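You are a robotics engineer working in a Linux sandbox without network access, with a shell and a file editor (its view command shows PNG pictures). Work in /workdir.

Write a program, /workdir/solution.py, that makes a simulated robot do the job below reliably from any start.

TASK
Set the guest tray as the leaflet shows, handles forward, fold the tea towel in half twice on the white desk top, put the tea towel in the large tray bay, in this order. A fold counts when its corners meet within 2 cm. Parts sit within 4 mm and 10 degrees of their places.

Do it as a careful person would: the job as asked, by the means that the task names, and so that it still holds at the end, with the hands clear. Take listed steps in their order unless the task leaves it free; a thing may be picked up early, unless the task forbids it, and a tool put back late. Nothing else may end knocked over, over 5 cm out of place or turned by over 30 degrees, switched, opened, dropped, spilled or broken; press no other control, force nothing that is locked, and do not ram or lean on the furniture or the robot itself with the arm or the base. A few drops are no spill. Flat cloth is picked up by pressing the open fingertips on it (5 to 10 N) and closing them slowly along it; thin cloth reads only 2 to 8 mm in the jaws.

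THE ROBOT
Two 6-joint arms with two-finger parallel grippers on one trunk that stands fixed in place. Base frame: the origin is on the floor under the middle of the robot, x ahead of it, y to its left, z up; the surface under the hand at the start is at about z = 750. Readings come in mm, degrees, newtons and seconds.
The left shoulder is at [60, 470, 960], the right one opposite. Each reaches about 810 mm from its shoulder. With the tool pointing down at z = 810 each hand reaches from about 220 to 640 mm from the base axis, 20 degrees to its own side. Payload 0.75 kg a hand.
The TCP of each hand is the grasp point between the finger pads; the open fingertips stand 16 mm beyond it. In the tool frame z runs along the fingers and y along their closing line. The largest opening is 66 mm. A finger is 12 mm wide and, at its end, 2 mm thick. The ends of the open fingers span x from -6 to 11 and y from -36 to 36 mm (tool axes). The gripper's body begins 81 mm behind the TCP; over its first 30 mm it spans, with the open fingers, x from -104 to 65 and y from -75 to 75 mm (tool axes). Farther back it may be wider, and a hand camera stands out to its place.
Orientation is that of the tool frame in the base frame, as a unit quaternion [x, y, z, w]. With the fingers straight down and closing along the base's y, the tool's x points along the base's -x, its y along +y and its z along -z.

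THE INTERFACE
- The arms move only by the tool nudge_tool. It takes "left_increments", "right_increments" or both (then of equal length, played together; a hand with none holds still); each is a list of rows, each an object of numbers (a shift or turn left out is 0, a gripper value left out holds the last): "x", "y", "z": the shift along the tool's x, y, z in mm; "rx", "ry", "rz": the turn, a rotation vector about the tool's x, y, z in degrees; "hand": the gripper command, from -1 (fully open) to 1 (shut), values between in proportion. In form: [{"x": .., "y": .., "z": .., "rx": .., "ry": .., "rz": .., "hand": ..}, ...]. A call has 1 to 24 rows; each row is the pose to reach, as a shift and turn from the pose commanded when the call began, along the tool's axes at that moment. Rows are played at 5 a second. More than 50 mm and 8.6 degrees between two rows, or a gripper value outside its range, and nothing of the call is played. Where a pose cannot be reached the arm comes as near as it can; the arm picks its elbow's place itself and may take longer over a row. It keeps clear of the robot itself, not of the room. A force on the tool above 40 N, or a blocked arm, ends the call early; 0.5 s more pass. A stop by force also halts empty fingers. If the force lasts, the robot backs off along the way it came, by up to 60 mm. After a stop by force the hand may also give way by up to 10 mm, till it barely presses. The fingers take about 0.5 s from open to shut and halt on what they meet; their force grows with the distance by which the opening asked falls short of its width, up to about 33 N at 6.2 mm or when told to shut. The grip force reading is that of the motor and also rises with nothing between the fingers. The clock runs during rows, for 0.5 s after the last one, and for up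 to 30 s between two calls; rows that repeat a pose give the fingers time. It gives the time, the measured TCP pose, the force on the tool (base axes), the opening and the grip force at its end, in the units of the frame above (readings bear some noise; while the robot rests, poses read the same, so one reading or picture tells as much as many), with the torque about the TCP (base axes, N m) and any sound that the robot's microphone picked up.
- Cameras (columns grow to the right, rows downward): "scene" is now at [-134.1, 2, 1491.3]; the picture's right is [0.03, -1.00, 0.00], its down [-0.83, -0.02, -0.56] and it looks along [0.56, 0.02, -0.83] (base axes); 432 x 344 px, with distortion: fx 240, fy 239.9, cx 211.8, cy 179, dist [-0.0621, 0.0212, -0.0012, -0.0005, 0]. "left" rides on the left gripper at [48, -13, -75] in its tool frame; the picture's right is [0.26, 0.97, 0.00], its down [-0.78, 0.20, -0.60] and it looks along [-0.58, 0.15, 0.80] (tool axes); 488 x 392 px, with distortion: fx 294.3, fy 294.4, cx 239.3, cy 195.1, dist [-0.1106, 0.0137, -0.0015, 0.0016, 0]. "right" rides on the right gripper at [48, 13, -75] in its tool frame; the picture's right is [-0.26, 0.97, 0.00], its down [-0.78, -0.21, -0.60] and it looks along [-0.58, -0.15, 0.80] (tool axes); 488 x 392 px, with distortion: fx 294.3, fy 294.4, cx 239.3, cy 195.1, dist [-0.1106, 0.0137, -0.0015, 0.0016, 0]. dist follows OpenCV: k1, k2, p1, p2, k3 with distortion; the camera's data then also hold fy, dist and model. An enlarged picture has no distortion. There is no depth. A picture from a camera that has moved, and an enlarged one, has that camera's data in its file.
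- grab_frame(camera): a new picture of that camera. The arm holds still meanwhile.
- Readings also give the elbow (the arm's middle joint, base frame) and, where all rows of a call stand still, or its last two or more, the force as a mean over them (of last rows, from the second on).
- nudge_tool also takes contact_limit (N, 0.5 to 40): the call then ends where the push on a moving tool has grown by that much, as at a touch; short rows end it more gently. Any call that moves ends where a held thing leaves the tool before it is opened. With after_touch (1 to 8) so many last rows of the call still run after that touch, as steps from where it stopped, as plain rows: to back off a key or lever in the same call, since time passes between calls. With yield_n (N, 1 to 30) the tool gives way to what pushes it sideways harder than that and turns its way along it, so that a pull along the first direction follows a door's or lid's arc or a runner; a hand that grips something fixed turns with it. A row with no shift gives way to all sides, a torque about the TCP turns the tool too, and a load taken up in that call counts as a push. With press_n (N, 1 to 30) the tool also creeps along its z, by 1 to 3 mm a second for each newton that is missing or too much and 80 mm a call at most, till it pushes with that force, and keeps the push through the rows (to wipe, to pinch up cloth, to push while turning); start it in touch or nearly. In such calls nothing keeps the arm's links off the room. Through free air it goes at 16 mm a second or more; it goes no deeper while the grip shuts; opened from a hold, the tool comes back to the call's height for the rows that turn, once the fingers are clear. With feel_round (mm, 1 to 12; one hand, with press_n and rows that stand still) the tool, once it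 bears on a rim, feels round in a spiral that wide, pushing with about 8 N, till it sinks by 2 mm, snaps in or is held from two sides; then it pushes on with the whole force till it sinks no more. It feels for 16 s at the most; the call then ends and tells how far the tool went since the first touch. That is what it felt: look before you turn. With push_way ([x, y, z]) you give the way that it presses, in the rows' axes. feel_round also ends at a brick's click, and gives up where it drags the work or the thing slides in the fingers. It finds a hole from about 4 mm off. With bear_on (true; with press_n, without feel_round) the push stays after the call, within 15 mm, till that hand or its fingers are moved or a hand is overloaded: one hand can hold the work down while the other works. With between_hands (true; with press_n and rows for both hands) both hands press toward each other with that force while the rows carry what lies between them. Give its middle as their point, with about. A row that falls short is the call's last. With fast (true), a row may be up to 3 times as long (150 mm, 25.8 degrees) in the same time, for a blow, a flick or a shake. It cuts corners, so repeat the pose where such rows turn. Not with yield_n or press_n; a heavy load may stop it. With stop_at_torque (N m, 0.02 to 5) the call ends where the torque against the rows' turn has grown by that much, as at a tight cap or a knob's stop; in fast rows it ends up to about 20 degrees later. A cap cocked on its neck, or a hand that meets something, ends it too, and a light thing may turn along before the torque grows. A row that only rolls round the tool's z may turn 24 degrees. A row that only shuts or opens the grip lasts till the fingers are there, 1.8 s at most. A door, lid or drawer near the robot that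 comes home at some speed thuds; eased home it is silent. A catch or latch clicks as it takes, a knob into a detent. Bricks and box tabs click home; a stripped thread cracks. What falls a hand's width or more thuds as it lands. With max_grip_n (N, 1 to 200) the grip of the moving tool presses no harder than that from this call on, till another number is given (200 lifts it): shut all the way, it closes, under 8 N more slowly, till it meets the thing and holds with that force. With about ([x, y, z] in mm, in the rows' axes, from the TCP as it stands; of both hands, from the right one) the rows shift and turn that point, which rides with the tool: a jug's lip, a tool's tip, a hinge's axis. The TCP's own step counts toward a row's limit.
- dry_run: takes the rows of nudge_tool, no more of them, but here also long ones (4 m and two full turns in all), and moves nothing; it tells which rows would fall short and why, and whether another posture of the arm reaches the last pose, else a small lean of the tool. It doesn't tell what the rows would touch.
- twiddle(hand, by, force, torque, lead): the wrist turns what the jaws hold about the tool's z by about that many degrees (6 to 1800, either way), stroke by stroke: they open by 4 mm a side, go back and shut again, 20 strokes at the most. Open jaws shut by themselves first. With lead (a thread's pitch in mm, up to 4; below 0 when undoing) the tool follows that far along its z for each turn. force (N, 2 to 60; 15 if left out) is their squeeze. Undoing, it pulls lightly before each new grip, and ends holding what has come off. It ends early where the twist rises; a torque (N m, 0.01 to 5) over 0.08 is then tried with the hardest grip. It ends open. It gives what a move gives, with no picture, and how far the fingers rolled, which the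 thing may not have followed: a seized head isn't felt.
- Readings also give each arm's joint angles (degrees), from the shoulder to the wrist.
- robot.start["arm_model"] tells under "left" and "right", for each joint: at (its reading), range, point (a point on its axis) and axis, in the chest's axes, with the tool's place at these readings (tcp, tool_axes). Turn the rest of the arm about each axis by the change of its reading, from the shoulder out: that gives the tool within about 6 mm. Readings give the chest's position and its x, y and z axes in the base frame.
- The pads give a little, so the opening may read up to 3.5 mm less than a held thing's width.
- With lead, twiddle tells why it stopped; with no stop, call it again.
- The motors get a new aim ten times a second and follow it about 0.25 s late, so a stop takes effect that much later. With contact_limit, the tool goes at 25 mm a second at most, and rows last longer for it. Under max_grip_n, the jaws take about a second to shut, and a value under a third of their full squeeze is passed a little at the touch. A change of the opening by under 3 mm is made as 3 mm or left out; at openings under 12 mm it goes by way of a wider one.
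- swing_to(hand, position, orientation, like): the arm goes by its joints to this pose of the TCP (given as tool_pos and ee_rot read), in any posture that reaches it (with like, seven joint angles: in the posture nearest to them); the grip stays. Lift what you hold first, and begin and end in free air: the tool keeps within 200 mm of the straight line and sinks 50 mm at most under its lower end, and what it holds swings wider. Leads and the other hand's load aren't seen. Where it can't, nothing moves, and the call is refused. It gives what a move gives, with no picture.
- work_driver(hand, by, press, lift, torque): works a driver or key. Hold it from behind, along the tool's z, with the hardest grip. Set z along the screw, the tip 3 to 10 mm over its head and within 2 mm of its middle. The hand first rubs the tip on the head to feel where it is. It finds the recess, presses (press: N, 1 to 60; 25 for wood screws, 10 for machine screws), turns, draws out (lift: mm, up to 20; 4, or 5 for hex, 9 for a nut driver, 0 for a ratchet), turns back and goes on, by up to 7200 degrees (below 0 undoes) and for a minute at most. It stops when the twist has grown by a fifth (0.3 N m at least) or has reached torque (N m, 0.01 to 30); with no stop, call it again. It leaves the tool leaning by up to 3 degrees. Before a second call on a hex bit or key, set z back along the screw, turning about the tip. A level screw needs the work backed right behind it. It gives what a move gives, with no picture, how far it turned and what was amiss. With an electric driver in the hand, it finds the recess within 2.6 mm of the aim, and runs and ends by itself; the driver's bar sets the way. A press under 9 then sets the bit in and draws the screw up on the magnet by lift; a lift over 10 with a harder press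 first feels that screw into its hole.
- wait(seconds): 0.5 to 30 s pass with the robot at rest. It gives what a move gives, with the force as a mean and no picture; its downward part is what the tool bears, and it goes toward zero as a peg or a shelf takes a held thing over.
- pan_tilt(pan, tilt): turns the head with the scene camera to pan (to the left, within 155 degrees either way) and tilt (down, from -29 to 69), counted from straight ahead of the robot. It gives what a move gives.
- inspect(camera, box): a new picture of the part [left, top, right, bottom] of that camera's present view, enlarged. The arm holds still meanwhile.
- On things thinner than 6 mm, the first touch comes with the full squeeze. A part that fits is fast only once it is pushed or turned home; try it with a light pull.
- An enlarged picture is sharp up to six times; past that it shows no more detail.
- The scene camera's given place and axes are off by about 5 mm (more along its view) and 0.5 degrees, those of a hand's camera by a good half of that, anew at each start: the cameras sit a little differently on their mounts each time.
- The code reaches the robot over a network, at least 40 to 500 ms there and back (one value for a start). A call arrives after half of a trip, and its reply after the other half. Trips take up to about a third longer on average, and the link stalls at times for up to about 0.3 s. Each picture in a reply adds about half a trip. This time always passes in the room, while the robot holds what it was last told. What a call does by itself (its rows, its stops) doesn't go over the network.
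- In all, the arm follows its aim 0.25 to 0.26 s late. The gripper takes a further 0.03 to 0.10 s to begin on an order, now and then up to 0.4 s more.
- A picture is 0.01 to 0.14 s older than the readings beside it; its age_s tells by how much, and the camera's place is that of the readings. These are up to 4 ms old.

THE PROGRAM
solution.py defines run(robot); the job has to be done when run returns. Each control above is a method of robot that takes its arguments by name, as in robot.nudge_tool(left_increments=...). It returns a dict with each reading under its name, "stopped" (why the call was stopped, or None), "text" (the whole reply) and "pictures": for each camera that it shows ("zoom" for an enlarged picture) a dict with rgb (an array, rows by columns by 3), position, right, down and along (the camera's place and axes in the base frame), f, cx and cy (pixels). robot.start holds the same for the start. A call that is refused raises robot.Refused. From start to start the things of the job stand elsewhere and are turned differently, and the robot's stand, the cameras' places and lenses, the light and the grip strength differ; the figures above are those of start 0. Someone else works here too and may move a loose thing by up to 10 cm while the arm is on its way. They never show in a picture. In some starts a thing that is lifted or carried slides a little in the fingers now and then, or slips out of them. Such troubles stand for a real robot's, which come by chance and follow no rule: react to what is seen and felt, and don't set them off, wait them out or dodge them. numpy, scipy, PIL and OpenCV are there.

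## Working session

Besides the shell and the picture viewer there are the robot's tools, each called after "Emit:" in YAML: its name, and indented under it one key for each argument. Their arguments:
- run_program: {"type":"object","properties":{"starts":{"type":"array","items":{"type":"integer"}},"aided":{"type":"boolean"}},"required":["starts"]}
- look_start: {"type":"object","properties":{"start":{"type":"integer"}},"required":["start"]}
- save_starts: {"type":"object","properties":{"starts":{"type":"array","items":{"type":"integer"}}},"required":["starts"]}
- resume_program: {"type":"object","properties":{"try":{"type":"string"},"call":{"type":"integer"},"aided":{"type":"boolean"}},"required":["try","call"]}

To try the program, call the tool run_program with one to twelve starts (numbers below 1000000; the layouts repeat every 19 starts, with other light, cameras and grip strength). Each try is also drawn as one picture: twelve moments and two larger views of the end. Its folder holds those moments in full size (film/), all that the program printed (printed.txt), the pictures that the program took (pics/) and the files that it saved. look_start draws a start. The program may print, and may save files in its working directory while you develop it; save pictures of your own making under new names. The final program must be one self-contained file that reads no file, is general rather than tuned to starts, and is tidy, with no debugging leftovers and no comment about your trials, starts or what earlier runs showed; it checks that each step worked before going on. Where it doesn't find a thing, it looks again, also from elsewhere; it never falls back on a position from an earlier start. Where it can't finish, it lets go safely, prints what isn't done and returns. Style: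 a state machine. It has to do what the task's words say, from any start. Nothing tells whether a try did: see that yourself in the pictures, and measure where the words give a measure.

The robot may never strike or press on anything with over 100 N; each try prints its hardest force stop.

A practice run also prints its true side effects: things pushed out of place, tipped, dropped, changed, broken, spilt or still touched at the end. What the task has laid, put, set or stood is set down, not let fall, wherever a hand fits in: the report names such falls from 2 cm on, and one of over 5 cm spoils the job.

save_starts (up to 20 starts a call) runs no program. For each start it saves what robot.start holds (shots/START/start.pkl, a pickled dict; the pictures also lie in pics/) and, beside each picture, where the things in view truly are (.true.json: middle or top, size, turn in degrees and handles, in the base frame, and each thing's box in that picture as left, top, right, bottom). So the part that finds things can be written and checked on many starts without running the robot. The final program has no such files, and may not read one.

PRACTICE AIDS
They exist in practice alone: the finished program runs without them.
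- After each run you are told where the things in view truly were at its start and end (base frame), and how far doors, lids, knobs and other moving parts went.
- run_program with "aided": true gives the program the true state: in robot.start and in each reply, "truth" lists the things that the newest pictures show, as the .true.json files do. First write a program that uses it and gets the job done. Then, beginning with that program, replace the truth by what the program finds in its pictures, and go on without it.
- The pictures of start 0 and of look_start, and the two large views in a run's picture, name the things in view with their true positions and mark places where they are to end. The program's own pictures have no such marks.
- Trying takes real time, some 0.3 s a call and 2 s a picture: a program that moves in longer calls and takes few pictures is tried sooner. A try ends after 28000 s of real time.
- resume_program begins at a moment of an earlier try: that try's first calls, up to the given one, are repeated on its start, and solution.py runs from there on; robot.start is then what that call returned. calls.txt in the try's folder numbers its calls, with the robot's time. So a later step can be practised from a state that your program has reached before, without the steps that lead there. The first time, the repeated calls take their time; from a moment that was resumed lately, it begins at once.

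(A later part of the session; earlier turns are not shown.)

```bash
mkdir -p /workdir/src; cd /workdir; cat > src/a_base.py <<'E'
import cv2
import numpy as np

DESK = 750.0
UP = np.array([0.0, 0.0, 1.0])
SIDES = ("left", "right")


class Trouble(Exception):
    """A step did not work out as planned."""


# ---------------------------------------------------------------- geometry

def turn(vector):
    """Rotation matrix of a rotation vector in degrees."""
    return cv2.Rodrigues(np.radians(np.asarray(vector, float)))[0]


def turn_vector(rotation):
    """Rotation vector, in degrees, of a rotation matrix."""
    skew = np.array([rotation[2, 1] - rotation[1, 2], rotation[0, 2] - rotation[2, 0],
                     rotation[1, 0] - rotation[0, 1]]) / 2
    sine, cosine = np.linalg.norm(skew), (np.trace(rotation[:3, :3]) - 1) / 2
    if cosine < -0.9:
        return np.degrees(cv2.Rodrigues(np.ascontiguousarray(rotation[:3, :3]))[0].ravel())
    return np.degrees(skew * np.arctan2(sine, cosine) / max(sine, 1e-12))


def pose(position=(0, 0, 0), rotation=np.eye(3)):
    matrix = np.eye(4)
    matrix[:3, :3], matrix[:3, 3] = rotation, position
    return matrix


def small_pose(six):
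    return pose(six[:3], turn(six[3:6]))


def inverse(matrix):
    return pose(-matrix[:3, 3] @ matrix[:3, :3], matrix[:3, :3].T)


def apply(matrix, points):
    return np.asarray(points, float) @ matrix[:3, :3].T + matrix[:3, 3]


def raised(matrix, height):
    return pose(matrix[:3, 3] + height * UP, matrix[:3, :3])


def heading(degrees):
    """Level unit vector(s) of the given bearing(s)."""
    angle = np.radians(degrees)
    return np.stack([np.cos(angle), np.sin(angle), 0 * angle], -1)


def bearing(vector):
    return np.degrees(np.arctan2(vector[1], vector[0]))


def wrap(degrees):
    return (degrees + 180) % 360 - 180


def unit(vector):
    return vector / (np.linalg.norm(vector, axis=-1, keepdims=True) + 1e-12)


def tool_pose(point, yaw, lean, at=(0, 0, 0)):
    """Pose that has the tool's point `at` on `point`, the fingers leaning toward `yaw`."""
    rotation = turn([0, 0, yaw]) @ turn([0, 180 - lean, 0])
    return pose(point - rotation @ np.asarray(at, float), rotation)


# -------------------------------------------------------------------- arms

SHOULDER = {"left": np.array([60.0, 470.0, 960.0]), "right": np.array([60.0, -470.0, 960.0])}
UPPER_ARM, FOREARM, HAND = np.array([60.0, 0.0, 300.0]), 300.0, 199.5
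WRIST_TO_TOOL = turn([0, 90, 0])
JOINT_LOW = np.array([-120, -95, 16, -120, 14, -168])
JOINT_HIGH = np.array([120, 66, 170, 120, 120, 168])
LINK_WEIGHT = np.array([[0, 0, 0], [.8, .7, .9], [0, .7, .9], [0, 0, .9], [0, 0, .9], [0, 0, .9]]) * 9.81e-3


def chain(side, q):
    """Tool pose of the ideal arm and the torques that its weight puts on the joints."""
    frames = [turn([0, 0, q[0]])]
    for vector in ([0, q[1], 0], [0, q[2] - 90, 0], [q[3], 0, 0], [0, q[4], 0], [q[5], 0, 0]):
        frames.append(frames[-1] @ turn(vector))
    shoulder = SHOULDER[side]
    elbow = shoulder + frames[1] @ UPPER_ARM
    wrist = elbow + frames[2][:, 0] * FOREARM
    axes = np.array([frame[:, k] for frame, k in zip(frames, (2, 1, 1, 0, 1, 0))])
    pivots = np.array([shoulder, shoulder, elbow, wrist, wrist, wrist])
    masses = np.array([.3 * shoulder + .7 * elbow, (elbow + wrist) / 2, wrist + 100 * axes[5]])
    lever = LINK_WEIGHT @ masses - LINK_WEIGHT.sum(1)[:, None] * pivots
    torque = lever[:, 0] * axes[:, 1] - lever[:, 1] * axes[:, 0]
    return pose(wrist + HAND * axes[5], frames[5] @ WRIST_TO_TOOL), torque


def joints_for(side, tool):
    """Joint angles of the ideal arm for a tool pose, or None beyond its reach."""
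    wrist = tool[:3, 3] - HAND * tool[:3, 2] - SHOULDER[side]
    span, upper = np.linalg.norm(wrist), np.linalg.norm(UPPER_ARM)
    if not 30 < span < upper + FOREARM:
        return None
    at_shoulder = np.degrees(np.arccos((upper ** 2 + span ** 2 - FOREARM ** 2) / (2 * upper * span)))
    at_elbow = np.degrees(np.arccos((upper ** 2 + FOREARM ** 2 - span ** 2) / (2 * upper * FOREARM)))
    slant = np.degrees(np.arccos(wrist[2] / span)) - at_shoulder
    q1 = slant - np.degrees(np.arctan2(UPPER_ARM[0], UPPER_ARM[2]))
    pitch = slant + 90 - at_elbow
    m = (turn([0, 0, bearing(wrist)]) @ turn([0, pitch, 0])).T @ tool[:3, :3] @ WRIST_TO_TOOL.T
    wrist_angles = np.arctan2(m[1, 0], -m[2, 0]), np.arccos(np.clip(m[0, 0], -1, 1)), np.arctan2(m[0, 1], m[0, 2])
    return np.r_[bearing(wrist), q1, pitch - q1 + 90, np.degrees(wrist_angles)]


def true_pose(side, q, errors):
    """Where the tool really is, given the arm's errors: joint zeros, flex, and seat of the base."""
    bent = q + errors[:6] + np.r_[0, errors[6:10], 0] * chain(side, q)[1]
    return base_error(side, errors) @ chain(side, bent)[0]


def base_error(side, errors):
    return pose(SHOULDER[side]) @ small_pose(errors[10:16]) @ pose(-SHOULDER[side])


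def sag_and_slack(torque):
    """How far each soft joint sags under load, and how far friction holds it back."""
    sag = np.array([0, .1, 0, 0, .08, 0]) + np.array([0, .15, .125, 0, .5, 0]) * torque
    slack = np.array([.3, .12, 0, .12, .12, .35]) + np.array([0, .08, .13, 0, 0, 0]) * abs(torque)
    return sag, slack


class Arm:
    """Moves one arm to true poses, making up for its errors, sag and friction."""

    def __init__(self, robot, side, errors):
        self.robot, self.side, self.errors = robot, side, errors
        self.last_way = np.zeros(6)
        self.read(robot.start)

    def read(self, reply):
        x, y, z, w = unit(np.array(reply[self.side + "_ee_rot"], float))
        angle = np.degrees(2 * np.arctan2(np.linalg.norm([x, y, z]), w))
        self.q = joints_for(self.side, pose(reply[self.side + "_tool_pos"], turn(unit(np.array([x, y, z])) * angle)))
        self.opening = reply[self.side + "_opening"]
        self.force = np.array(reply[self.side + "_wrist_force"])

    def tool(self, q=None):
        return true_pose(self.side, self.q if q is None else q, self.errors())

    def solve(self, tool, rough=False):
        """Joint readings at which the tool really has this pose, or None."""
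        errors = self.errors()
        q = joints_for(self.side, inverse(base_error(self.side, errors)) @ tool)
        if q is None:
            return None
        q = q - errors[:6]
        if not rough:
            q = q - np.r_[0, errors[6:10], 0] * chain(self.side, q)[1]
        q[5] = wrap(q[5])
        return q

    def margin(self, tool):
        """Degrees that the tightest joint has to spare at this pose."""
        q = self.solve(tool, rough=True)
        return -90.0 if q is None else min((q - JOINT_LOW).min(), (JOINT_HIGH - q).min())

    def command(self, q):
        sag, slack = sag_and_slack(chain(self.side, q)[1])
        return chain(self.side, q - sag + slack * self.last_way)[0]

    def send(self, rows, **options):
        reply = self.robot.nudge_tool(**{self.side + "_increments": rows}, **options)
        self.read(reply)
        if reply["stopped"]:
            self.last_way = np.zeros(6)
        return reply["stopped"]

    def play(self, path, **options):
        """Go through a list of joint readings; returns why it stopped short, if it did."""
        calls = -(-len(path) // 24)
        for part in np.array_split(np.array(path), calls):
            last = self.q
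            origin, rows = inverse(self.command(last)), []
            for q in part:
                self.last_way = np.where(abs(q - last) > 0.02, np.sign(q - last), self.last_way)
                step, last = origin @ self.command(q), q
                values = np.r_[step[:3, 3], turn_vector(step)]
                rows.append(dict(zip(("x", "y", "z", "rx", "ry", "rz"), values.tolist())))
            stopped = self.send(rows, **options)
            if stopped:
                return stopped
        return None

    def paced(self, joints_at, speed):
        """Cut a path (a function on 0..1) into rows that start and end gently."""
        marks = np.linspace(0, 1, 25)
        tools = [chain(self.side, joints_at(mark))[0] for mark in marks]
        steps = [inverse(a) @ b for a, b in zip(tools, tools[1:])]
        effort = np.cumsum([0] + [max(np.linalg.norm(step[:3, 3]) / speed,
                                      np.linalg.norm(turn_vector(step)) / 6.0, 1e-6) for step in steps])
        shares = np.cumsum(np.r_[.5, np.ones(int(effort[-1])), .5]) if effort[-1] > .5 else np.ones(1)
        return [joints_at(mark) for mark in np.interp(shares / shares[-1] * effort[-1], effort, marks)]

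    def swing(self, goal, speed=27.0):
        """Go to the joint readings `goal` with all joints turning evenly."""
        start = self.q
        stopped = self.play(self.paced(lambda t: start + t * (goal - start), speed))
        if stopped:
            raise Trouble(f"the {self.side} arm was stopped: {stopped}")

    def follow(self, tool_at, speed=20.0, **options):
        """Lead the tool along a path of true poses (a function on 0..1)."""
        def joints_at(t):
            q = self.solve(tool_at(t))
            if q is None:
                raise Trouble(f"the path is beyond the reach of the {self.side} arm")
            return q
        return self.play(self.paced(joints_at, speed), **options)

    def line(self, goal, speed=20.0, **options):
        start = self.tool()
        swivel = turn_vector(start[:3, :3].T @ goal[:3, :3])
        return self.follow(lambda t: pose(start[:3, 3] + t * (goal - start)[:3, 3], start[:3, :3] @ turn(t * swivel)),
                           speed, **options)

    def settle(self, point, at=(0, 0, 0), within=0.8, tries=3):
        """Bring the tool's point `at` onto `point` with the three big joints; returns what is left."""
        for _ in range(tries):
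            here = apply(self.tool(), at)
            if np.linalg.norm((point - here) * [1, 1, .5]) < within:
                break
            slopes = np.array([apply(self.tool(self.q + .1 * step), at) - here for step in np.eye(6)[:3]]) / .1
            change = np.linalg.solve(slopes.T, point - here)
            change[abs(change) * np.linalg.norm(slopes, axis=1) < within / 2] = 0
            self.play([self.q + np.r_[change, 0, 0, 0]] * 2)
        return point - apply(self.tool(), at)

    def jaws(self, *openings, **options):
        """Set the jaws to these openings (mm), a row each, with the arm standing still."""
        return self.send([{"hand": float(np.clip(1 - opening / 33, -1, 1))} for opening in openings], **options)
E
cat > dev1.py <<'E'

import pickle, time
LOG = []
class Rec:
    def __init__(s, robot): s.r = robot; s.start = robot.start; s.Refused = robot.Refused; LOG.append(('start', {}, robot.start)); s.truth = robot.start.get('truth'); s.clock=0
    def __getattr__(s, n):
        def f(**k):
            r = getattr(s.r, n)(**k); LOG.append((n, k, r))
            if r.get('truth'): s.truth = r['truth']
            s.clock=r.get('clock',s.clock)
            return r
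        return f
np.set_printoptions(linewidth=200, suppress=True, precision=1)
def run(robot):
    t = time.time()
    try: main(Rec(robot))
    finally:
        pickle.dump(LOG, open('log.pkl', 'wb')); print('real', round(time.time() - t), 'cpu', round(time.process_time()))
E
cat > e4.py <<'E'
def box_of(pic, pts):
    p=np.array(pic['position']); R=np.array([pic['right'],pic['down'],pic['along']]).T
    Q=(np.array(pts,float)-p)@R; uv=Q[:,:2]/Q[:,2:]*pic['f']+[pic['cx'],pic['cy']]
    return [int(v) for v in (*np.maximum(uv.min(0),0),*np.minimum(uv.max(0),[431,343]))]
def area(x0,x1,y0,y1,z1=820): return [[x,y,z] for x in(x0,x1) for y in(y0,y1) for z in(750,z1)]
def rep(A,T,tag=''):
    t=A.tool(); print(tag,A.side,'err',t[:3,3]-T[:3,3],'rot',turn_vector(t[:3,:3]@T[:3,:3].T),'q',A.q,'F',A.force,A.robot.clock)
def main(robot):
    A={s:Arm(robot,s,lambda:np.zeros(16)) for s in SIDES}
    park={s:A[s].solve(tool_pose(np.array([270,g*640,1030]),g*30,0)) for s,g in(('left',1),('right',-1))}
    for s in SIDES: A[s].swing(park[s]); rep(A[s],A[s].tool(park[s]))
    pic=robot.start['pictures']['scene']
    robot.grab_frame(camera='scene')
    for a in (area(400,600,-170,220,770),area(200,750,-530,-130),area(180,800,130,660,750),area(520,760,-380,220,1030)): robot.inspect(camera='scene',box=box_of(pic,a))
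    tray=[t for t in robot.start['truth'] if t['name']=='guest tray'][0]; c=np.array(tray['centre'])+[115,0,-5]
    for s,g in(('left',1),('right',-1)):
        arm=A[s]; az=-g*42
        for d,yaw,lean in (([-120,g*90,190],0,0),([-110,g*110,130],-g*45,10),([-50,g*130,120],-g*95,0),([-100,g*20,125],g*25,0),([-55,g*60,110],-g*40,28)):
            T=tool_pose(c+d,yaw,lean); m=arm.margin(T)
            while m<0:
                T[:3,3]-=10*heading(az); m=arm.margin(T)
            arm.swing(arm.solve(T)); rep(arm,T); robot.grab_frame(camera=s)
        if s=='right':
            for p,yaw,lean in (([330,-260,930],0,0),([400,-300,900],70,0),([400,-250,900],-70,0),([330,-260,900],0,15)):
                T=tool_pose(np.array(p),yaw,lean); arm.swing(arm.solve(T)); rep(arm,T); robot.grab_frame(camera=s)
                T=raised(T,-35); arm.line(T); rep(arm,T,' down')
                for i in range(3):
                    e=arm.settle(T[:3,3],tries=1); print('   settle',-e)
                T=raised(T,-15); arm.line(T,8); rep(arm,T,' down')
                arm.line(raised(T,50))
        arm.swing(park[s])
E
cat src/a_base.py dev1.py e4.py > solution.py; python3 - <<'E'
exec(open('/workdir/src/a_base.py').read())
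import pickle
for s in range(19):
    d=pickle.load(open(f'/workdir/shots/{s}/start.pkl','rb'))
    class R: start=d
    for side in SIDES:
        a=Arm(R,side,lambda:np.zeros(16)); 
        print(s,side,np.round(a.q,1),d[side+'_joint angles'],d[side+'_tool_pos'],np.round(a.margin(a.tool()),1), np.round(chain(side,a.q)[1],2) if s==0 else '')
E
```

```text
0 left [-52.4  19.2  76.6  -0.   85.6 -52.1] [52.3, 19.2, 0.0, 76.4, 0.1, 85.7, 52.1] [334.2, 114.3, 994.3] 34.4 [ 0.    6.93  3.64  0.   -0.02 -0.  ]
0 right [43.5 18.3 79.6 -0.  83.4 43.1] [43.4, 18.4, 0.0, 79.4, 0.0, 83.5, 43.0] [382.4, -164.7, 985.2] 36.6 [ 0.    6.83  3.62  0.   -0.02 -0.  ]
1 left [-41.    9.2  85.2   0.   86.8 -40.9] [41.0, 9.3, 0.0, 85.1, 0.0, 86.9, 40.8] [363.5, 206.5, 1024.2] 33.2 
1 right [44.1 21.8 79.6 -0.  79.8 43.9] [44.1, 21.8, 0.0, 79.6, 0.0, 79.8, 43.8] [387.9, -152.1, 957.2] 40.2 
2 left [-52.   17.4  68.6   0.   95.4 -51.7] [52.0, 17.5, 0.0, 68.3, 0.0, 95.5, 51.7] [332.1, 122.2, 1050.1] 24.6 
2 right [59.9 10.  75.3  0.  96.  59.6] [59.9, 10.0, 0.0, 75.2, 0.1, 96.1, 59.6] [263.5, -119.4, 1070.2] 24.0 
3 left [-43.5  19.1  79.    0.   83.2 -43.2] [43.4, 19.2, 0.0, 78.8, 0.0, 83.3, 43.2] [384.7, 162.4, 982.3] 36.8 
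3 right [50.8 10.1 79.4  0.  91.7 50.5] [50.8, 10.2, 0.0, 79.2, 0.0, 91.8, 50.5] [317.3, -154.2, 1048.0] 28.3 
4 left [-50.3   7.6  81.5  -0.   92.1 -50.1] [50.3, 7.7, 0.0, 81.3, 0.1, 92.2, 50.1] [312.2, 166.2, 1054.7] 27.9 
4 right [50.5  9.  82.9  0.  89.3 50.2] [50.5, 9.1, 0.0, 82.8, 0.1, 89.3, 50.2] [315.4, -159.6, 1037.1] 30.7 
5 left [-51.3  13.5  79.5   0.1  88.3 -51.1] [51.3, 13.5, 0.0, 79.4, 0.0, 88.3, 51.0] [325.1, 139.6, 1022.7] 31.7 
5 right [-44.4   1.7  89.8   0.   90.1 -44.3] [-44.3, 1.8, 0.0, 89.7, -0.1, 90.2, -44.3] [319.3, -724.1, 1050.7] 29.9 
6 left [-52.9  21.8  66.3   0.1  93.1 -52.7] [52.9, 21.9, 0.0, 66.1, 0.0, 93.2, 52.7] [339.2, 100.9, 1026.5] 26.9 
6 right [50.1  7.  79.6  0.1 94.6 49.8] [50.1, 7.0, 0.0, 79.4, 0.1, 94.7, 49.8] [310.8, -169.5, 1069.3] 25.4 
7 left [-50.2   7.8  83.5  -0.   89.8 -50. ] [50.2, 7.9, 0.0, 83.3, 0.1, 89.9, 50.0] [313.5, 165.3, 1043.0] 30.2 
7 right [59.8  9.4 73.4 -0.  98.4 59.6] [59.8, 9.5, 0.0, 73.2, 0.1, 98.5, 59.5] [261.9, -122.9, 1084.4] 21.6 
8 left [-52.8  20.7  68.2   0.1  92.5 -52.4] [52.8, 20.8, 0.0, 68.0, 0.0, 92.5, 52.5] [336.8, 105.9, 1025.6] 27.5 
8 right [40.6  7.6 86.8 -0.  86.7 40.4] [40.6, 7.7, 0.0, 86.6, 0.0, 86.8, 40.3] [359.4, -213.2, 1027.2] 33.3 
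9 left [-55.1  31.7  63.7  -0.1  85.9 -54.7] [55.1, 31.8, 0.0, 63.6, 0.1, 85.9, 54.7] [347.4, 57.3, 955.9] 34.1 
9 right [39.8  4.4 84.1  0.1 92.5 39.6] [39.9, 4.5, 0.0, 84.0, 0.1, 92.6, 39.7] [350.6, -226.8, 1062.8] 27.5 
10 left [-59.6   8.9  74.3   0.   98.  -59.4] [59.6, 9.0, 0.0, 74.1, 0.0, 98.1, 59.5] [261.9, 125.5, 1083.3] 22.0 
10 right [50.8  9.9 78.6 -0.1 92.7 50.5] [50.7, 10.0, 0.0, 78.5, 0.0, 92.8, 50.5] [317.4, -155.5, 1053.4] 27.3 
11 left [-51.8  16.3  81.    0.   83.9 -51.6] [51.8, 16.3, 0.0, 80.9, 0.1, 84.0, 51.5] [329.4, 128.1, 993.6] 36.1 
11 right [43.7 19.5 78.3  0.  83.6 43.2] [43.7, 19.6, 0.0, 78.1, 0.0, 83.7, 43.3] [384.6, -159.6, 982.8] 36.4 
12 left [-59.8  10.8  75.2  -0.1  95.2 -59.6] [59.8, 10.9, 0.0, 75.0, 0.1, 95.3, 59.6] [265.9, 115.1, 1064.7] 24.8 
12 right [40.7  8.4 92.2  0.1 80.5 40.5] [40.7, 8.6, 0.0, 92.0, 0.0, 80.6, 40.5] [358.9, -212.9, 993.0] 39.5 
13 left [-59.8  11.2  71.7   0.   98.2 -59.6] [59.8, 11.3, 0.0, 71.6, 0.0, 98.3, 59.6] [266.7, 114.8, 1079.8] 21.8 
13 right [50.   5.2 80.4 -0.1 95.6 49.7] [49.9, 5.3, 0.0, 80.2, 0.0, 95.7, 49.7] [305.8, -177.8, 1077.2] 24.4 
14 left [-51.9  16.7  77.    0.   87.6 -51.7] [51.9, 16.7, 0.0, 76.9, 0.1, 87.6, 51.6] [330.5, 124.9, 1011.4] 32.4 
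14 right [52.1 17.3 77.4 -0.  86.6 51.9] [52.1, 17.4, 0.0, 77.3, 0.0, 86.6, 51.8] [330.9, -122.2, 1004.5] 33.4 
15 left [-60.5  17.2  65.1  -0.   99.  -60.2] [60.5, 17.2, 0.0, 65.0, 0.1, 99.1, 60.2] [275.8, 88.3, 1069.7] 21.0 
15 right [59.9  9.9 73.6  0.  97.8 59.6] [59.9, 10.0, 0.0, 73.5, 0.1, 97.8, 59.6] [263.0, -120.3, 1079.6] 22.2 
16 left [-52.7  21.3  76.6   0.1  83.5 -52.5] [52.7, 21.3, 0.0, 76.5, 0.0, 83.6, 52.5] [337.1, 106.6, 977.2] 36.5 
16 right [51.1 12.3 82.   0.  86.8 50.9] [51.1, 12.4, 0.0, 81.8, 0.1, 86.9, 50.8] [322.5, -144.5, 1018.4] 33.2 
17 left [-60.6  17.7  62.4   0.  101.1 -60.2] [60.6, 17.9, 0.0, 62.1, 0.1, 101.3, 60.2] [276.0, 86.9, 1079.8] 18.9 
17 right [41.3 10.4 82.1  0.1 88.6 41.1] [41.4, 10.5, 0.0, 81.9, 0.1, 88.8, 41.1] [366.9, -199.6, 1031.5] 31.4 
18 left [-51.4  14.2  75.6  -0.1  91.4 -51.2] [51.4, 14.2, 0.0, 75.6, 0.1, 91.4, 51.1] [326.6, 135.8, 1037.6] 28.6 
18 right [51.3 13.2 81.3  0.  86.7 51. ] [51.3, 13.3, 0.0, 81.1, 0.1, 86.8, 50.9] [323.3, -140.7, 1015.5] 33.3 
```

```bash
cd /workdir; sed -i 's/np.array(\[60.0, 0.0, 300.0\])/np.array([59.55, 0.0, 300.0])/' src/a_base.py; cat src/a_base.py dev1.py e4.py > solution.py
```

```text
(no output)
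```

Emit:
run_program:
  starts: [0,1,2,3,4,5,6,7,8,9]
  aided: true

```text
start 0: the program ran to its end; ended at 118 s after 57 calls; force stops 0; side effects: none; picture: runs/007_start0/film.png
truly, at the start (base frame, mm): guest tray middle [401.0, 32.0, 760.0], turned -90.0 degrees; red cup holder middle [458.0, -195.0, 776.0], turned -180.0 degrees; small white cup middle [353.0, -282.0, 786.0], turned -87.0 degrees; yellow cup holder middle [294.0, -195.0, 776.0], turned -180.0 degrees; small white cup middle [441.0, -297.0, 786.0], turned -117.0 degrees; green cup holder middle [547.0, -173.0, 776.0], turned 88.0 degrees; small white cup middle [395.0, -429.0, 780.0], turned -55.0 degrees; blue cup holder middle [376.0, -195.0, 776.0], turned -180.0 degrees; small white cup middle [555.0, -249.0, 786.0], turned -85.0 degrees; tea towel middle [478.0, 403.0, 751.0], its own corners [[232.0, 465.0, 752.0], [337.0, 190.0, 751.0], [725.0, 341.0, 754.0], [615.0, 617.0, 752.0]], 99% lying open; white desk top top [507.0, 35.0, 750.0], turned -90.0 degrees; large tray bay top [346.0, 31.0, 755.0], turned -90.0 degrees; cup board middle [414.0, -250.0, 753.0], turned -90.0 degrees; tray leaflet middle [699.0, -60.0, 883.0], turned -90.0 degrees
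truly, at the end (base frame, mm): guest tray middle [401.0, 32.0, 760.0], turned -90.0 degrees; red cup holder middle [458.0, -195.0, 776.0], turned -180.0 degrees; small white cup middle [353.0, -282.0, 786.0], turned -87.0 degrees; yellow cup holder middle [294.0, -195.0, 776.0], turned -180.0 degrees; small white cup middle [441.0, -297.0, 786.0], turned -117.0 degrees; green cup holder middle [547.0, -173.0, 776.0], turned 88.0 degrees; small white cup middle [395.0, -429.0, 780.0], turned -55.0 degrees; blue cup holder middle [376.0, -195.0, 776.0], turned -180.0 degrees; small white cup middle [555.0, -249.0, 786.0], turned -85.0 degrees; tea towel middle [478.0, 403.0, 751.0], its own corners [[232.0, 465.0, 752.0], [337.0, 190.0, 751.0], [725.0, 341.0, 754.0], [615.0, 617.0, 752.0]], 99% lying open; white desk top top [507.0, 35.0, 750.0], turned -90.0 degrees; large tray bay top [346.0, 31.0, 755.0], turned -90.0 degrees
 58.1] F [-5.7  3.2  0. ] 26.3
 left err [-0.4 -2.   0. ] rot [ 0.  -0.1 -0.2] q [-49.8  45.   54.6   0.1  80.3 -74.6] F [-5.5  6.4 -0.8] 32.2
 left err [1.2 0.7 0.4] rot [-0.1  0.2  0.1] q [-43.7  29.3  90.8   3.   32.   -6. ] F [ 4.3 -4.  -2.1] 36.3
 right err [-0.8 -1.2 -0.9] rot [ 0. -0. -0.] q [50.8 37.7 55.6 -0.  86.7 50.8] F [-4.5 -6.5 -0.9] 51.4
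 right err [ 3.  -0.9  1.9] rot [-0.  -0.3 -0.3] q [48.6 31.3 78.6 -1.1 59.9  4.3] F [ 3.8  4.6 -0.8] 54.7
 right err [-1.1 -0.4 -1.3] rot [0.2 0.  0.3] q [ 42.5  45.1  55.7   0.1  79.1 -52.8] F [-5.9 -5.   0. ] 58.2
 right err [-0.5  1.5 -0.7] rot [-0.3  0.3  0.2] q [53.8 62.5 21.2  0.1 96.7 78.7] F [-3.6 -6.5 -0.2] 64.1
 right err [ 1.7 -0.7  1.5] rot [ 0.1 -0.2 -0.6] q [49.2 37.3 76.3 -7.4 38.7 14.4] F [ 4.7  5.9 -1.3] 68.3
 right err [ 1.7  0.5 -1.2] rot [ 0.1 -0.   0.5] q [ 37.7   2.5 112.9   0.1  64.5  37.2] F [2.8 2.6 0. ] 72.2
 down right err [-1.1 -0.9  0.6] rot [-0.2  0.1  0.3] q [ 37.9   5.2 116.6  -0.1  58.4  37.7] F [0.8 0.  1.4] 74.2
   settle [-0.7 -1.  -0.5]
   settle [1.1 0.9 0.5]
   settle [-0.7 -0.1 -0. ]
 down right err [ 1.1 -0.5  1.3] rot [ 0.2 -0.3  0.1] q [ 37.7   6.7 117.9  -0.   55.   37.6] F [-0.2  1.   1.7] 79.6
 right err [-0.   0.2  0.3] rot [ 0.1  0.1 -0.3] q [ 26.5  11.2 107.3   0.1  61.6 -43.3] F [-3.6 -0.4  0. ] 84.8
 down right err [ 0.6 -1.   0.1] rot [-0.  -0.2  0. ] q [ 26.4  14.6 110.1  -0.1  55.2 -43.5] F [ 0.4 -0.1  1.9] 86.9
   settle [-0.7  2.  -0.5]
   settle [-0.2 -0.6 -0.4]
   settle [-0.2 -0.6 -0.4]
 down right err [1.2 0.5 1.6] rot [ 0.  -0.3 -0.4] q [ 26.6  16.2 110.8  -0.1  52.8 -43. ] F [0.5 0.8 2.3] 91.0
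 right err [ 1.6 -1.  -0.2] rot [-0.1 -0.2  0.1] q [ 32.8  15.4 101.1  -0.2  63.4 102.8] F [-4.6 -3.9 -0.7] 99.5
 down right err [-0.3  0.1  1.2] rot [-0.  -0.3 -0.3] q [ 33.   18.3 104.1  -0.2  57.5 103.4] F [ 0.1 -0.3  1.4] 101.6
   settle [-0.3  0.1  1.2]
   settle [-0.3  0.1  1.2]
   settle [-0.3  0.1  1.2]
 down right err [ 1.2 -0.1 -0.7] rot [0.3 0.1 0.1] q [ 32.7  20.3 104.7   0.4  54.9 102.3] F [0.3 0.6 1.9] 103.3
 right err [0.2 0.3 0. ] rot [-0.2 -0.1  0.3] q [ 44.   -0.9 125.  -14.6  45.9  52.9] F [ 3.2  2.7 -1.2] 108.5
 down right err [0.5 0.6 0. ] rot [ 0.1  0.2 -0.2] q [ 43.8   3.6 127.6 -16.2  39.   55.8] F [-0.1 -0.8  2. ] 110.6
   settle [ 0.5  0.6 -0. ]
   settle [ 0.5  0.6 -0. ]
   settle [ 0.5  0.6 -0. ]
 down right err [-1.8  0.1  1. ] rot [ 0.2 -0.1  0. ] q [ 44.1   5.2 129.1 -17.7  35.9  57.5] F [ 1.1 -0.2  2.3] 112.1
real 143 cpu 1

start 1: the program ran to its end; ended at 103 s after 58 calls; force stops 0; side effects: none; picture: runs/007_start1/film.png
truly, at the start (base frame, mm): guest tray middle [415.0, 36.0, 760.0], turned -87.0 degrees; red cup holder middle [460.0, -414.0, 770.0], turned 89.0 degrees; small white cup middle [322.0, -282.0, 786.0], turned -82.0 degrees; yellow cup holder middle [599.0, -399.0, 770.0], turned -87.0 degrees; small white cup middle [362.0, -413.0, 780.0], turned -138.0 degrees; green cup holder middle [540.0, -195.0, 776.0], turned -180.0 degrees; small white cup middle [484.0, -293.0, 786.0], turned 28.0 degrees; blue cup holder middle [376.0, -195.0, 776.0], turned -180.0 degrees; small white cup middle [460.0, -173.0, 786.0], turned 16.0 degrees; tea towel middle [515.0, 358.0, 751.0], its own corners [[315.0, 513.0, 752.0], [301.0, 219.0, 751.0], [718.0, 202.0, 754.0], [727.0, 500.0,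 752.0]], 99% lying open; white desk top top [507.0, 35.0, 750.0], turned -90.0 degrees; large tray bay top [361.0, 33.0, 755.0], turned -87.0 degrees; cup board middle [414.0, -250.0, 753.0], turned -90.0 degrees; tray leaflet middle [702.0, -59.0, 883.0], turned -88.0 degrees
truly, at the end (base frame, mm): guest tray middle [415.0, 36.0, 760.0], turned -87.0 degrees; red cup holder middle [460.0, -414.0, 770.0], turned 89.0 degrees; small white cup middle [418.0, -293.0, 786.0], turned -78.0 degrees; yellow cup holder middle [599.0, -399.0, 770.0], turned -87.0 degrees; small white cup middle [362.0, -413.0, 780.0], turned -138.0 degrees; green cup holder middle [540.0, -195.0, 776.0], turned -180.0 degrees; small white cup middle [484.0, -293.0, 786.0], turned 28.0 degrees; blue cup holder middle [376.0, -195.0, 776.0], turned -180.0 degrees; small white cup middle [460.0, -173.0, 786.0], turned 16.0 degrees; tea towel middle [515.0, 358.0, 751.0], its own corners [[315.0, 513.0, 752.0], [301.0, 219.0, 751.0], [718.0, 202.0, 754.0], [727.0, 500.0, 752.0]], 99% lying open; white desk top top [507.0, 35.0, 750.0], turned -90.0 degrees; large tray bay top [361.0, 33.0, 755.0], turned -87.0 degrees
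1  73.2  59.2] F [-5.1  3.9 -0.3] 22.0
 left err [1.5 0.5 1.7] rot [-0.1 -0.  -0.4] q [-48.   46.5  51.6  -0.1  81.8 -72.6] F [-5.9  6.4 -0.3] 27.2
 left err [-0.2 -0.1 -1.5] rot [0.3 0.1 0.5] q [-42.6  30.7  88.7   2.9  32.9  -5.2] F [ 4.4 -3.5 -1.9] 30.7
 right err [-0.2  2.1  0.1] rot [0.1 0.1 0.2] q [50.  42.  47.7  0.2 90.3 49.8] F [-4.9 -7.5 -1.7] 44.6
 right err [ 1.7 -2.2 -0.2] rot [-0.1 -0.3 -0.3] q [47.8 33.5 75.1 -1.  61.2  3.4] F [ 4.8  5.  -1.4] 47.3
 right err [-0.2 -1.5 -0.4] rot [-0.   0.2 -0.1] q [ 41.7  49.   48.3   0.1  82.9 -53.3] F [-6.9 -4.9 -0.9] 50.3
 right err [0.1 2.4 1.5] rot [ 0.4 -0.1 -0.1] q [53.1 62.7 20.4  0.2 96.5 78.2] F [-1.2 -1.9  0.5] 55.5
 right err [-0.8 -1.8 -1.4] rot [-0.3 -0.1  0.2] q [48.3 39.6 72.5 -6.3 40.4 11.9] F [ 5.   6.2 -1.6] 59.0
 right err [ 1.7 -0.5 -2.8] rot [-0.1 -0.  -0.3] q [ 37.7   2.6 113.1  -0.1  64.3  38.1] F [ 3.8  2.6 -0.5] 62.4
 down right err [-1.2  2.6  1.7] rot [0.2 0.2 0.6] q [ 38.2   5.3 116.2   0.4  58.5  37.4] F [1.  0.4 2.3] 63.9
   settle [-1.  -1.7 -0.9]
   settle [ 0.3  0.1 -0.1]
   settle [ 0.3  0.1 -0.1]
 down right err [1.  0.1 2. ] rot [-0.1 -0.1 -0.5] q [ 37.9   6.9 117.4  -0.2  55.6  38.4] F [1.1 0.4 1.3] 67.2
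 right err [-0.2  0.1  0. ] rot [ 0.2 -0.  -0.4] q [ 26.5  11.1 107.5   0.1  61.3 -43.2] F [-3.9 -1.6 -0.2] 72.0
 down right err [ 0.2 -0.6  0.4] rot [-0.1 -0.1  0.3] q [ 26.5  14.6 110.1  -0.1  55.4 -43.7] F [0.9 0.  1.5] 73.4
   settle [ 0.2 -0.6  0.4]
   settle [ 0.2 -0.6  0.4]
   settle [ 0.2 -0.6  0.4]
 down right err [0.1 0.4 0.6] rot [ 0.1 -0.2 -0.1] q [ 26.6  16.2 111.1   0.   52.6 -43.3] F [ 1.1 -0.1  1.7] 74.7
 right err [-0.7 -0.5 -0.8] rot [0.2 0.1 0.1] q [ 32.8  15.2 101.6   0.3  63.2 102.5] F [-3.8 -2.7  0.1] 82.5
 down right err [0.9 0.  2. ] rot [-0.2 -0.3 -0. ] q [ 33.   18.4 103.7  -0.4  57.8 103.2] F [ 0.3 -0.7  2.9] 84.0
   settle [-0.3 -0.1 -0.9]
   settle [-0.3 -0.1 -0.9]
   settle [-0.3 -0.1 -0.9]
 down right err [-0.3  0.7  1. ] rot [ 0.1  0.1 -0. ] q [ 33.   20.  104.7   0.1  55.3 102.9] F [-0.5  0.3  1.4] 86.4
 right err [-0.5  0.8  0. ] rot [ 0.1 -0.1 -0.1] q [ 44.   -1.  125.1 -14.5  45.8  53.4] F [ 2.8  2.4 -0.8] 91.1
 down right err [-2.  -0.2  0.6] rot [-0.   0.1  0.1] q [ 44.1   3.2 128.1 -16.5  39.   55.9] F [-0.2  0.8  1. ] 92.6
   settle [ 1.1  0.2 -0.6]
   settle [ 0.8  0.6 -0.6]
   settle [0.6 0.3 1. ]
 down right err [-0.1 -0.9 -0.6] rot [-0.  -0.1 -0. ] q [ 43.8   5.6 129.  -17.9  35.7  57.5] F [ 1.1 -0.4  2.6] 97.2
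real 126 cpu 1

start 2: the program ran to its end; ended at 99 s after 57 calls; force stops 0; side effects: none; picture: runs/007_start2/film.png
truly, at the start (base frame, mm): guest tray middle [408.0, 26.0, 760.0], turned -93.0 degrees; red cup holder middle [467.0, -189.0, 776.0], turned -179.0 degrees; small white cup middle [305.0, -298.0, 786.0], turned -89.0 degrees; yellow cup holder middle [303.0, -193.0, 776.0], turned -179.0 degrees; small white cup middle [296.0, -388.0, 780.0], turned -143.0 degrees; green cup holder middle [467.0, -397.0, 770.0], turned -1.0 degrees; small white cup middle [583.0, -402.0, 780.0], turned 150.0 degrees; blue cup holder middle [385.0, -191.0, 776.0], turned -179.0 degrees; small white cup middle [386.0, -290.0, 786.0], turned -3.0 degrees; tea towel middle [519.0, 411.0, 751.0], its own corners [[313.0, 558.0, 752.0], [311.0, 263.0, 751.0], [728.0, 264.0, 754.0], [725.0, 561.0, 752.0]], 99% lying open; white desk top top [507.0, 35.0, 750.0], turned -90.0 degrees; large tray bay top [353.0, 30.0, 755.0], turned -93.0 degrees; cup board middle [424.0, -245.0, 753.0], turned -89.0 degrees
truly, at the end (base frame, mm): guest tray middle [408.0, 26.0, 760.0], turned -93.0 degrees; red cup holder middle [467.0, -189.0, 776.0], turned -179.0 degrees; small white cup middle [305.0, -298.0, 786.0], turned -89.0 degrees; yellow cup holder middle [303.0, -193.0, 776.0], turned -179.0 degrees; small white cup middle [296.0, -388.0, 780.0], turned -143.0 degrees; green cup holder middle [467.0, -397.0, 770.0], turned -1.0 degrees; small white cup middle [583.0, -402.0, 780.0], turned 150.0 degrees; blue cup holder middle [385.0, -191.0, 776.0], turned -179.0 degrees; small white cup middle [386.0, -290.0, 786.0], turned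 -3.0 degrees; tea towel middle [519.0, 411.0, 751.0], its own corners [[313.0, 558.0, 752.0], [311.0, 263.0, 751.0], [728.0, 264.0, 754.0], [725.0, 561.0, 752.0]], 99% lying open; white desk top top [507.0, 35.0, 750.0], turned -90.0 degrees; large tray bay top [353.0, 30.0, 755.0], turned -93.0 degrees
73.4  57.6] F [-5.9  3.3 -0.1] 23.0
 left err [0.7 1.1 0.9] rot [-0.1 -0.2 -0. ] q [-49.4  46.9  50.9   0.1  82.  -74.3] F [-5.9  7.8  0.4] 28.1
 left err [-0.6 -1.7  0.3] rot [0.  0.3 0.2] q [-44.1  31.   87.8   3.3  33.5  -6.7] F [ 5.  -4.5 -1.7] 31.5
 right err [ 1.1  0.2 -0.5] rot [-0.2 -0.1 -0.3] q [49.8 38.4 54.3 -0.2 87.4 50.2] F [-5.9 -6.4 -1.7] 45.2
 right err [ 1.3 -0.2 -0.1] rot [ 0.  -0.2  0.2] q [47.6 31.4 78.8 -0.6 59.6  2.7] F [ 4.4  5.6 -0.7] 47.8
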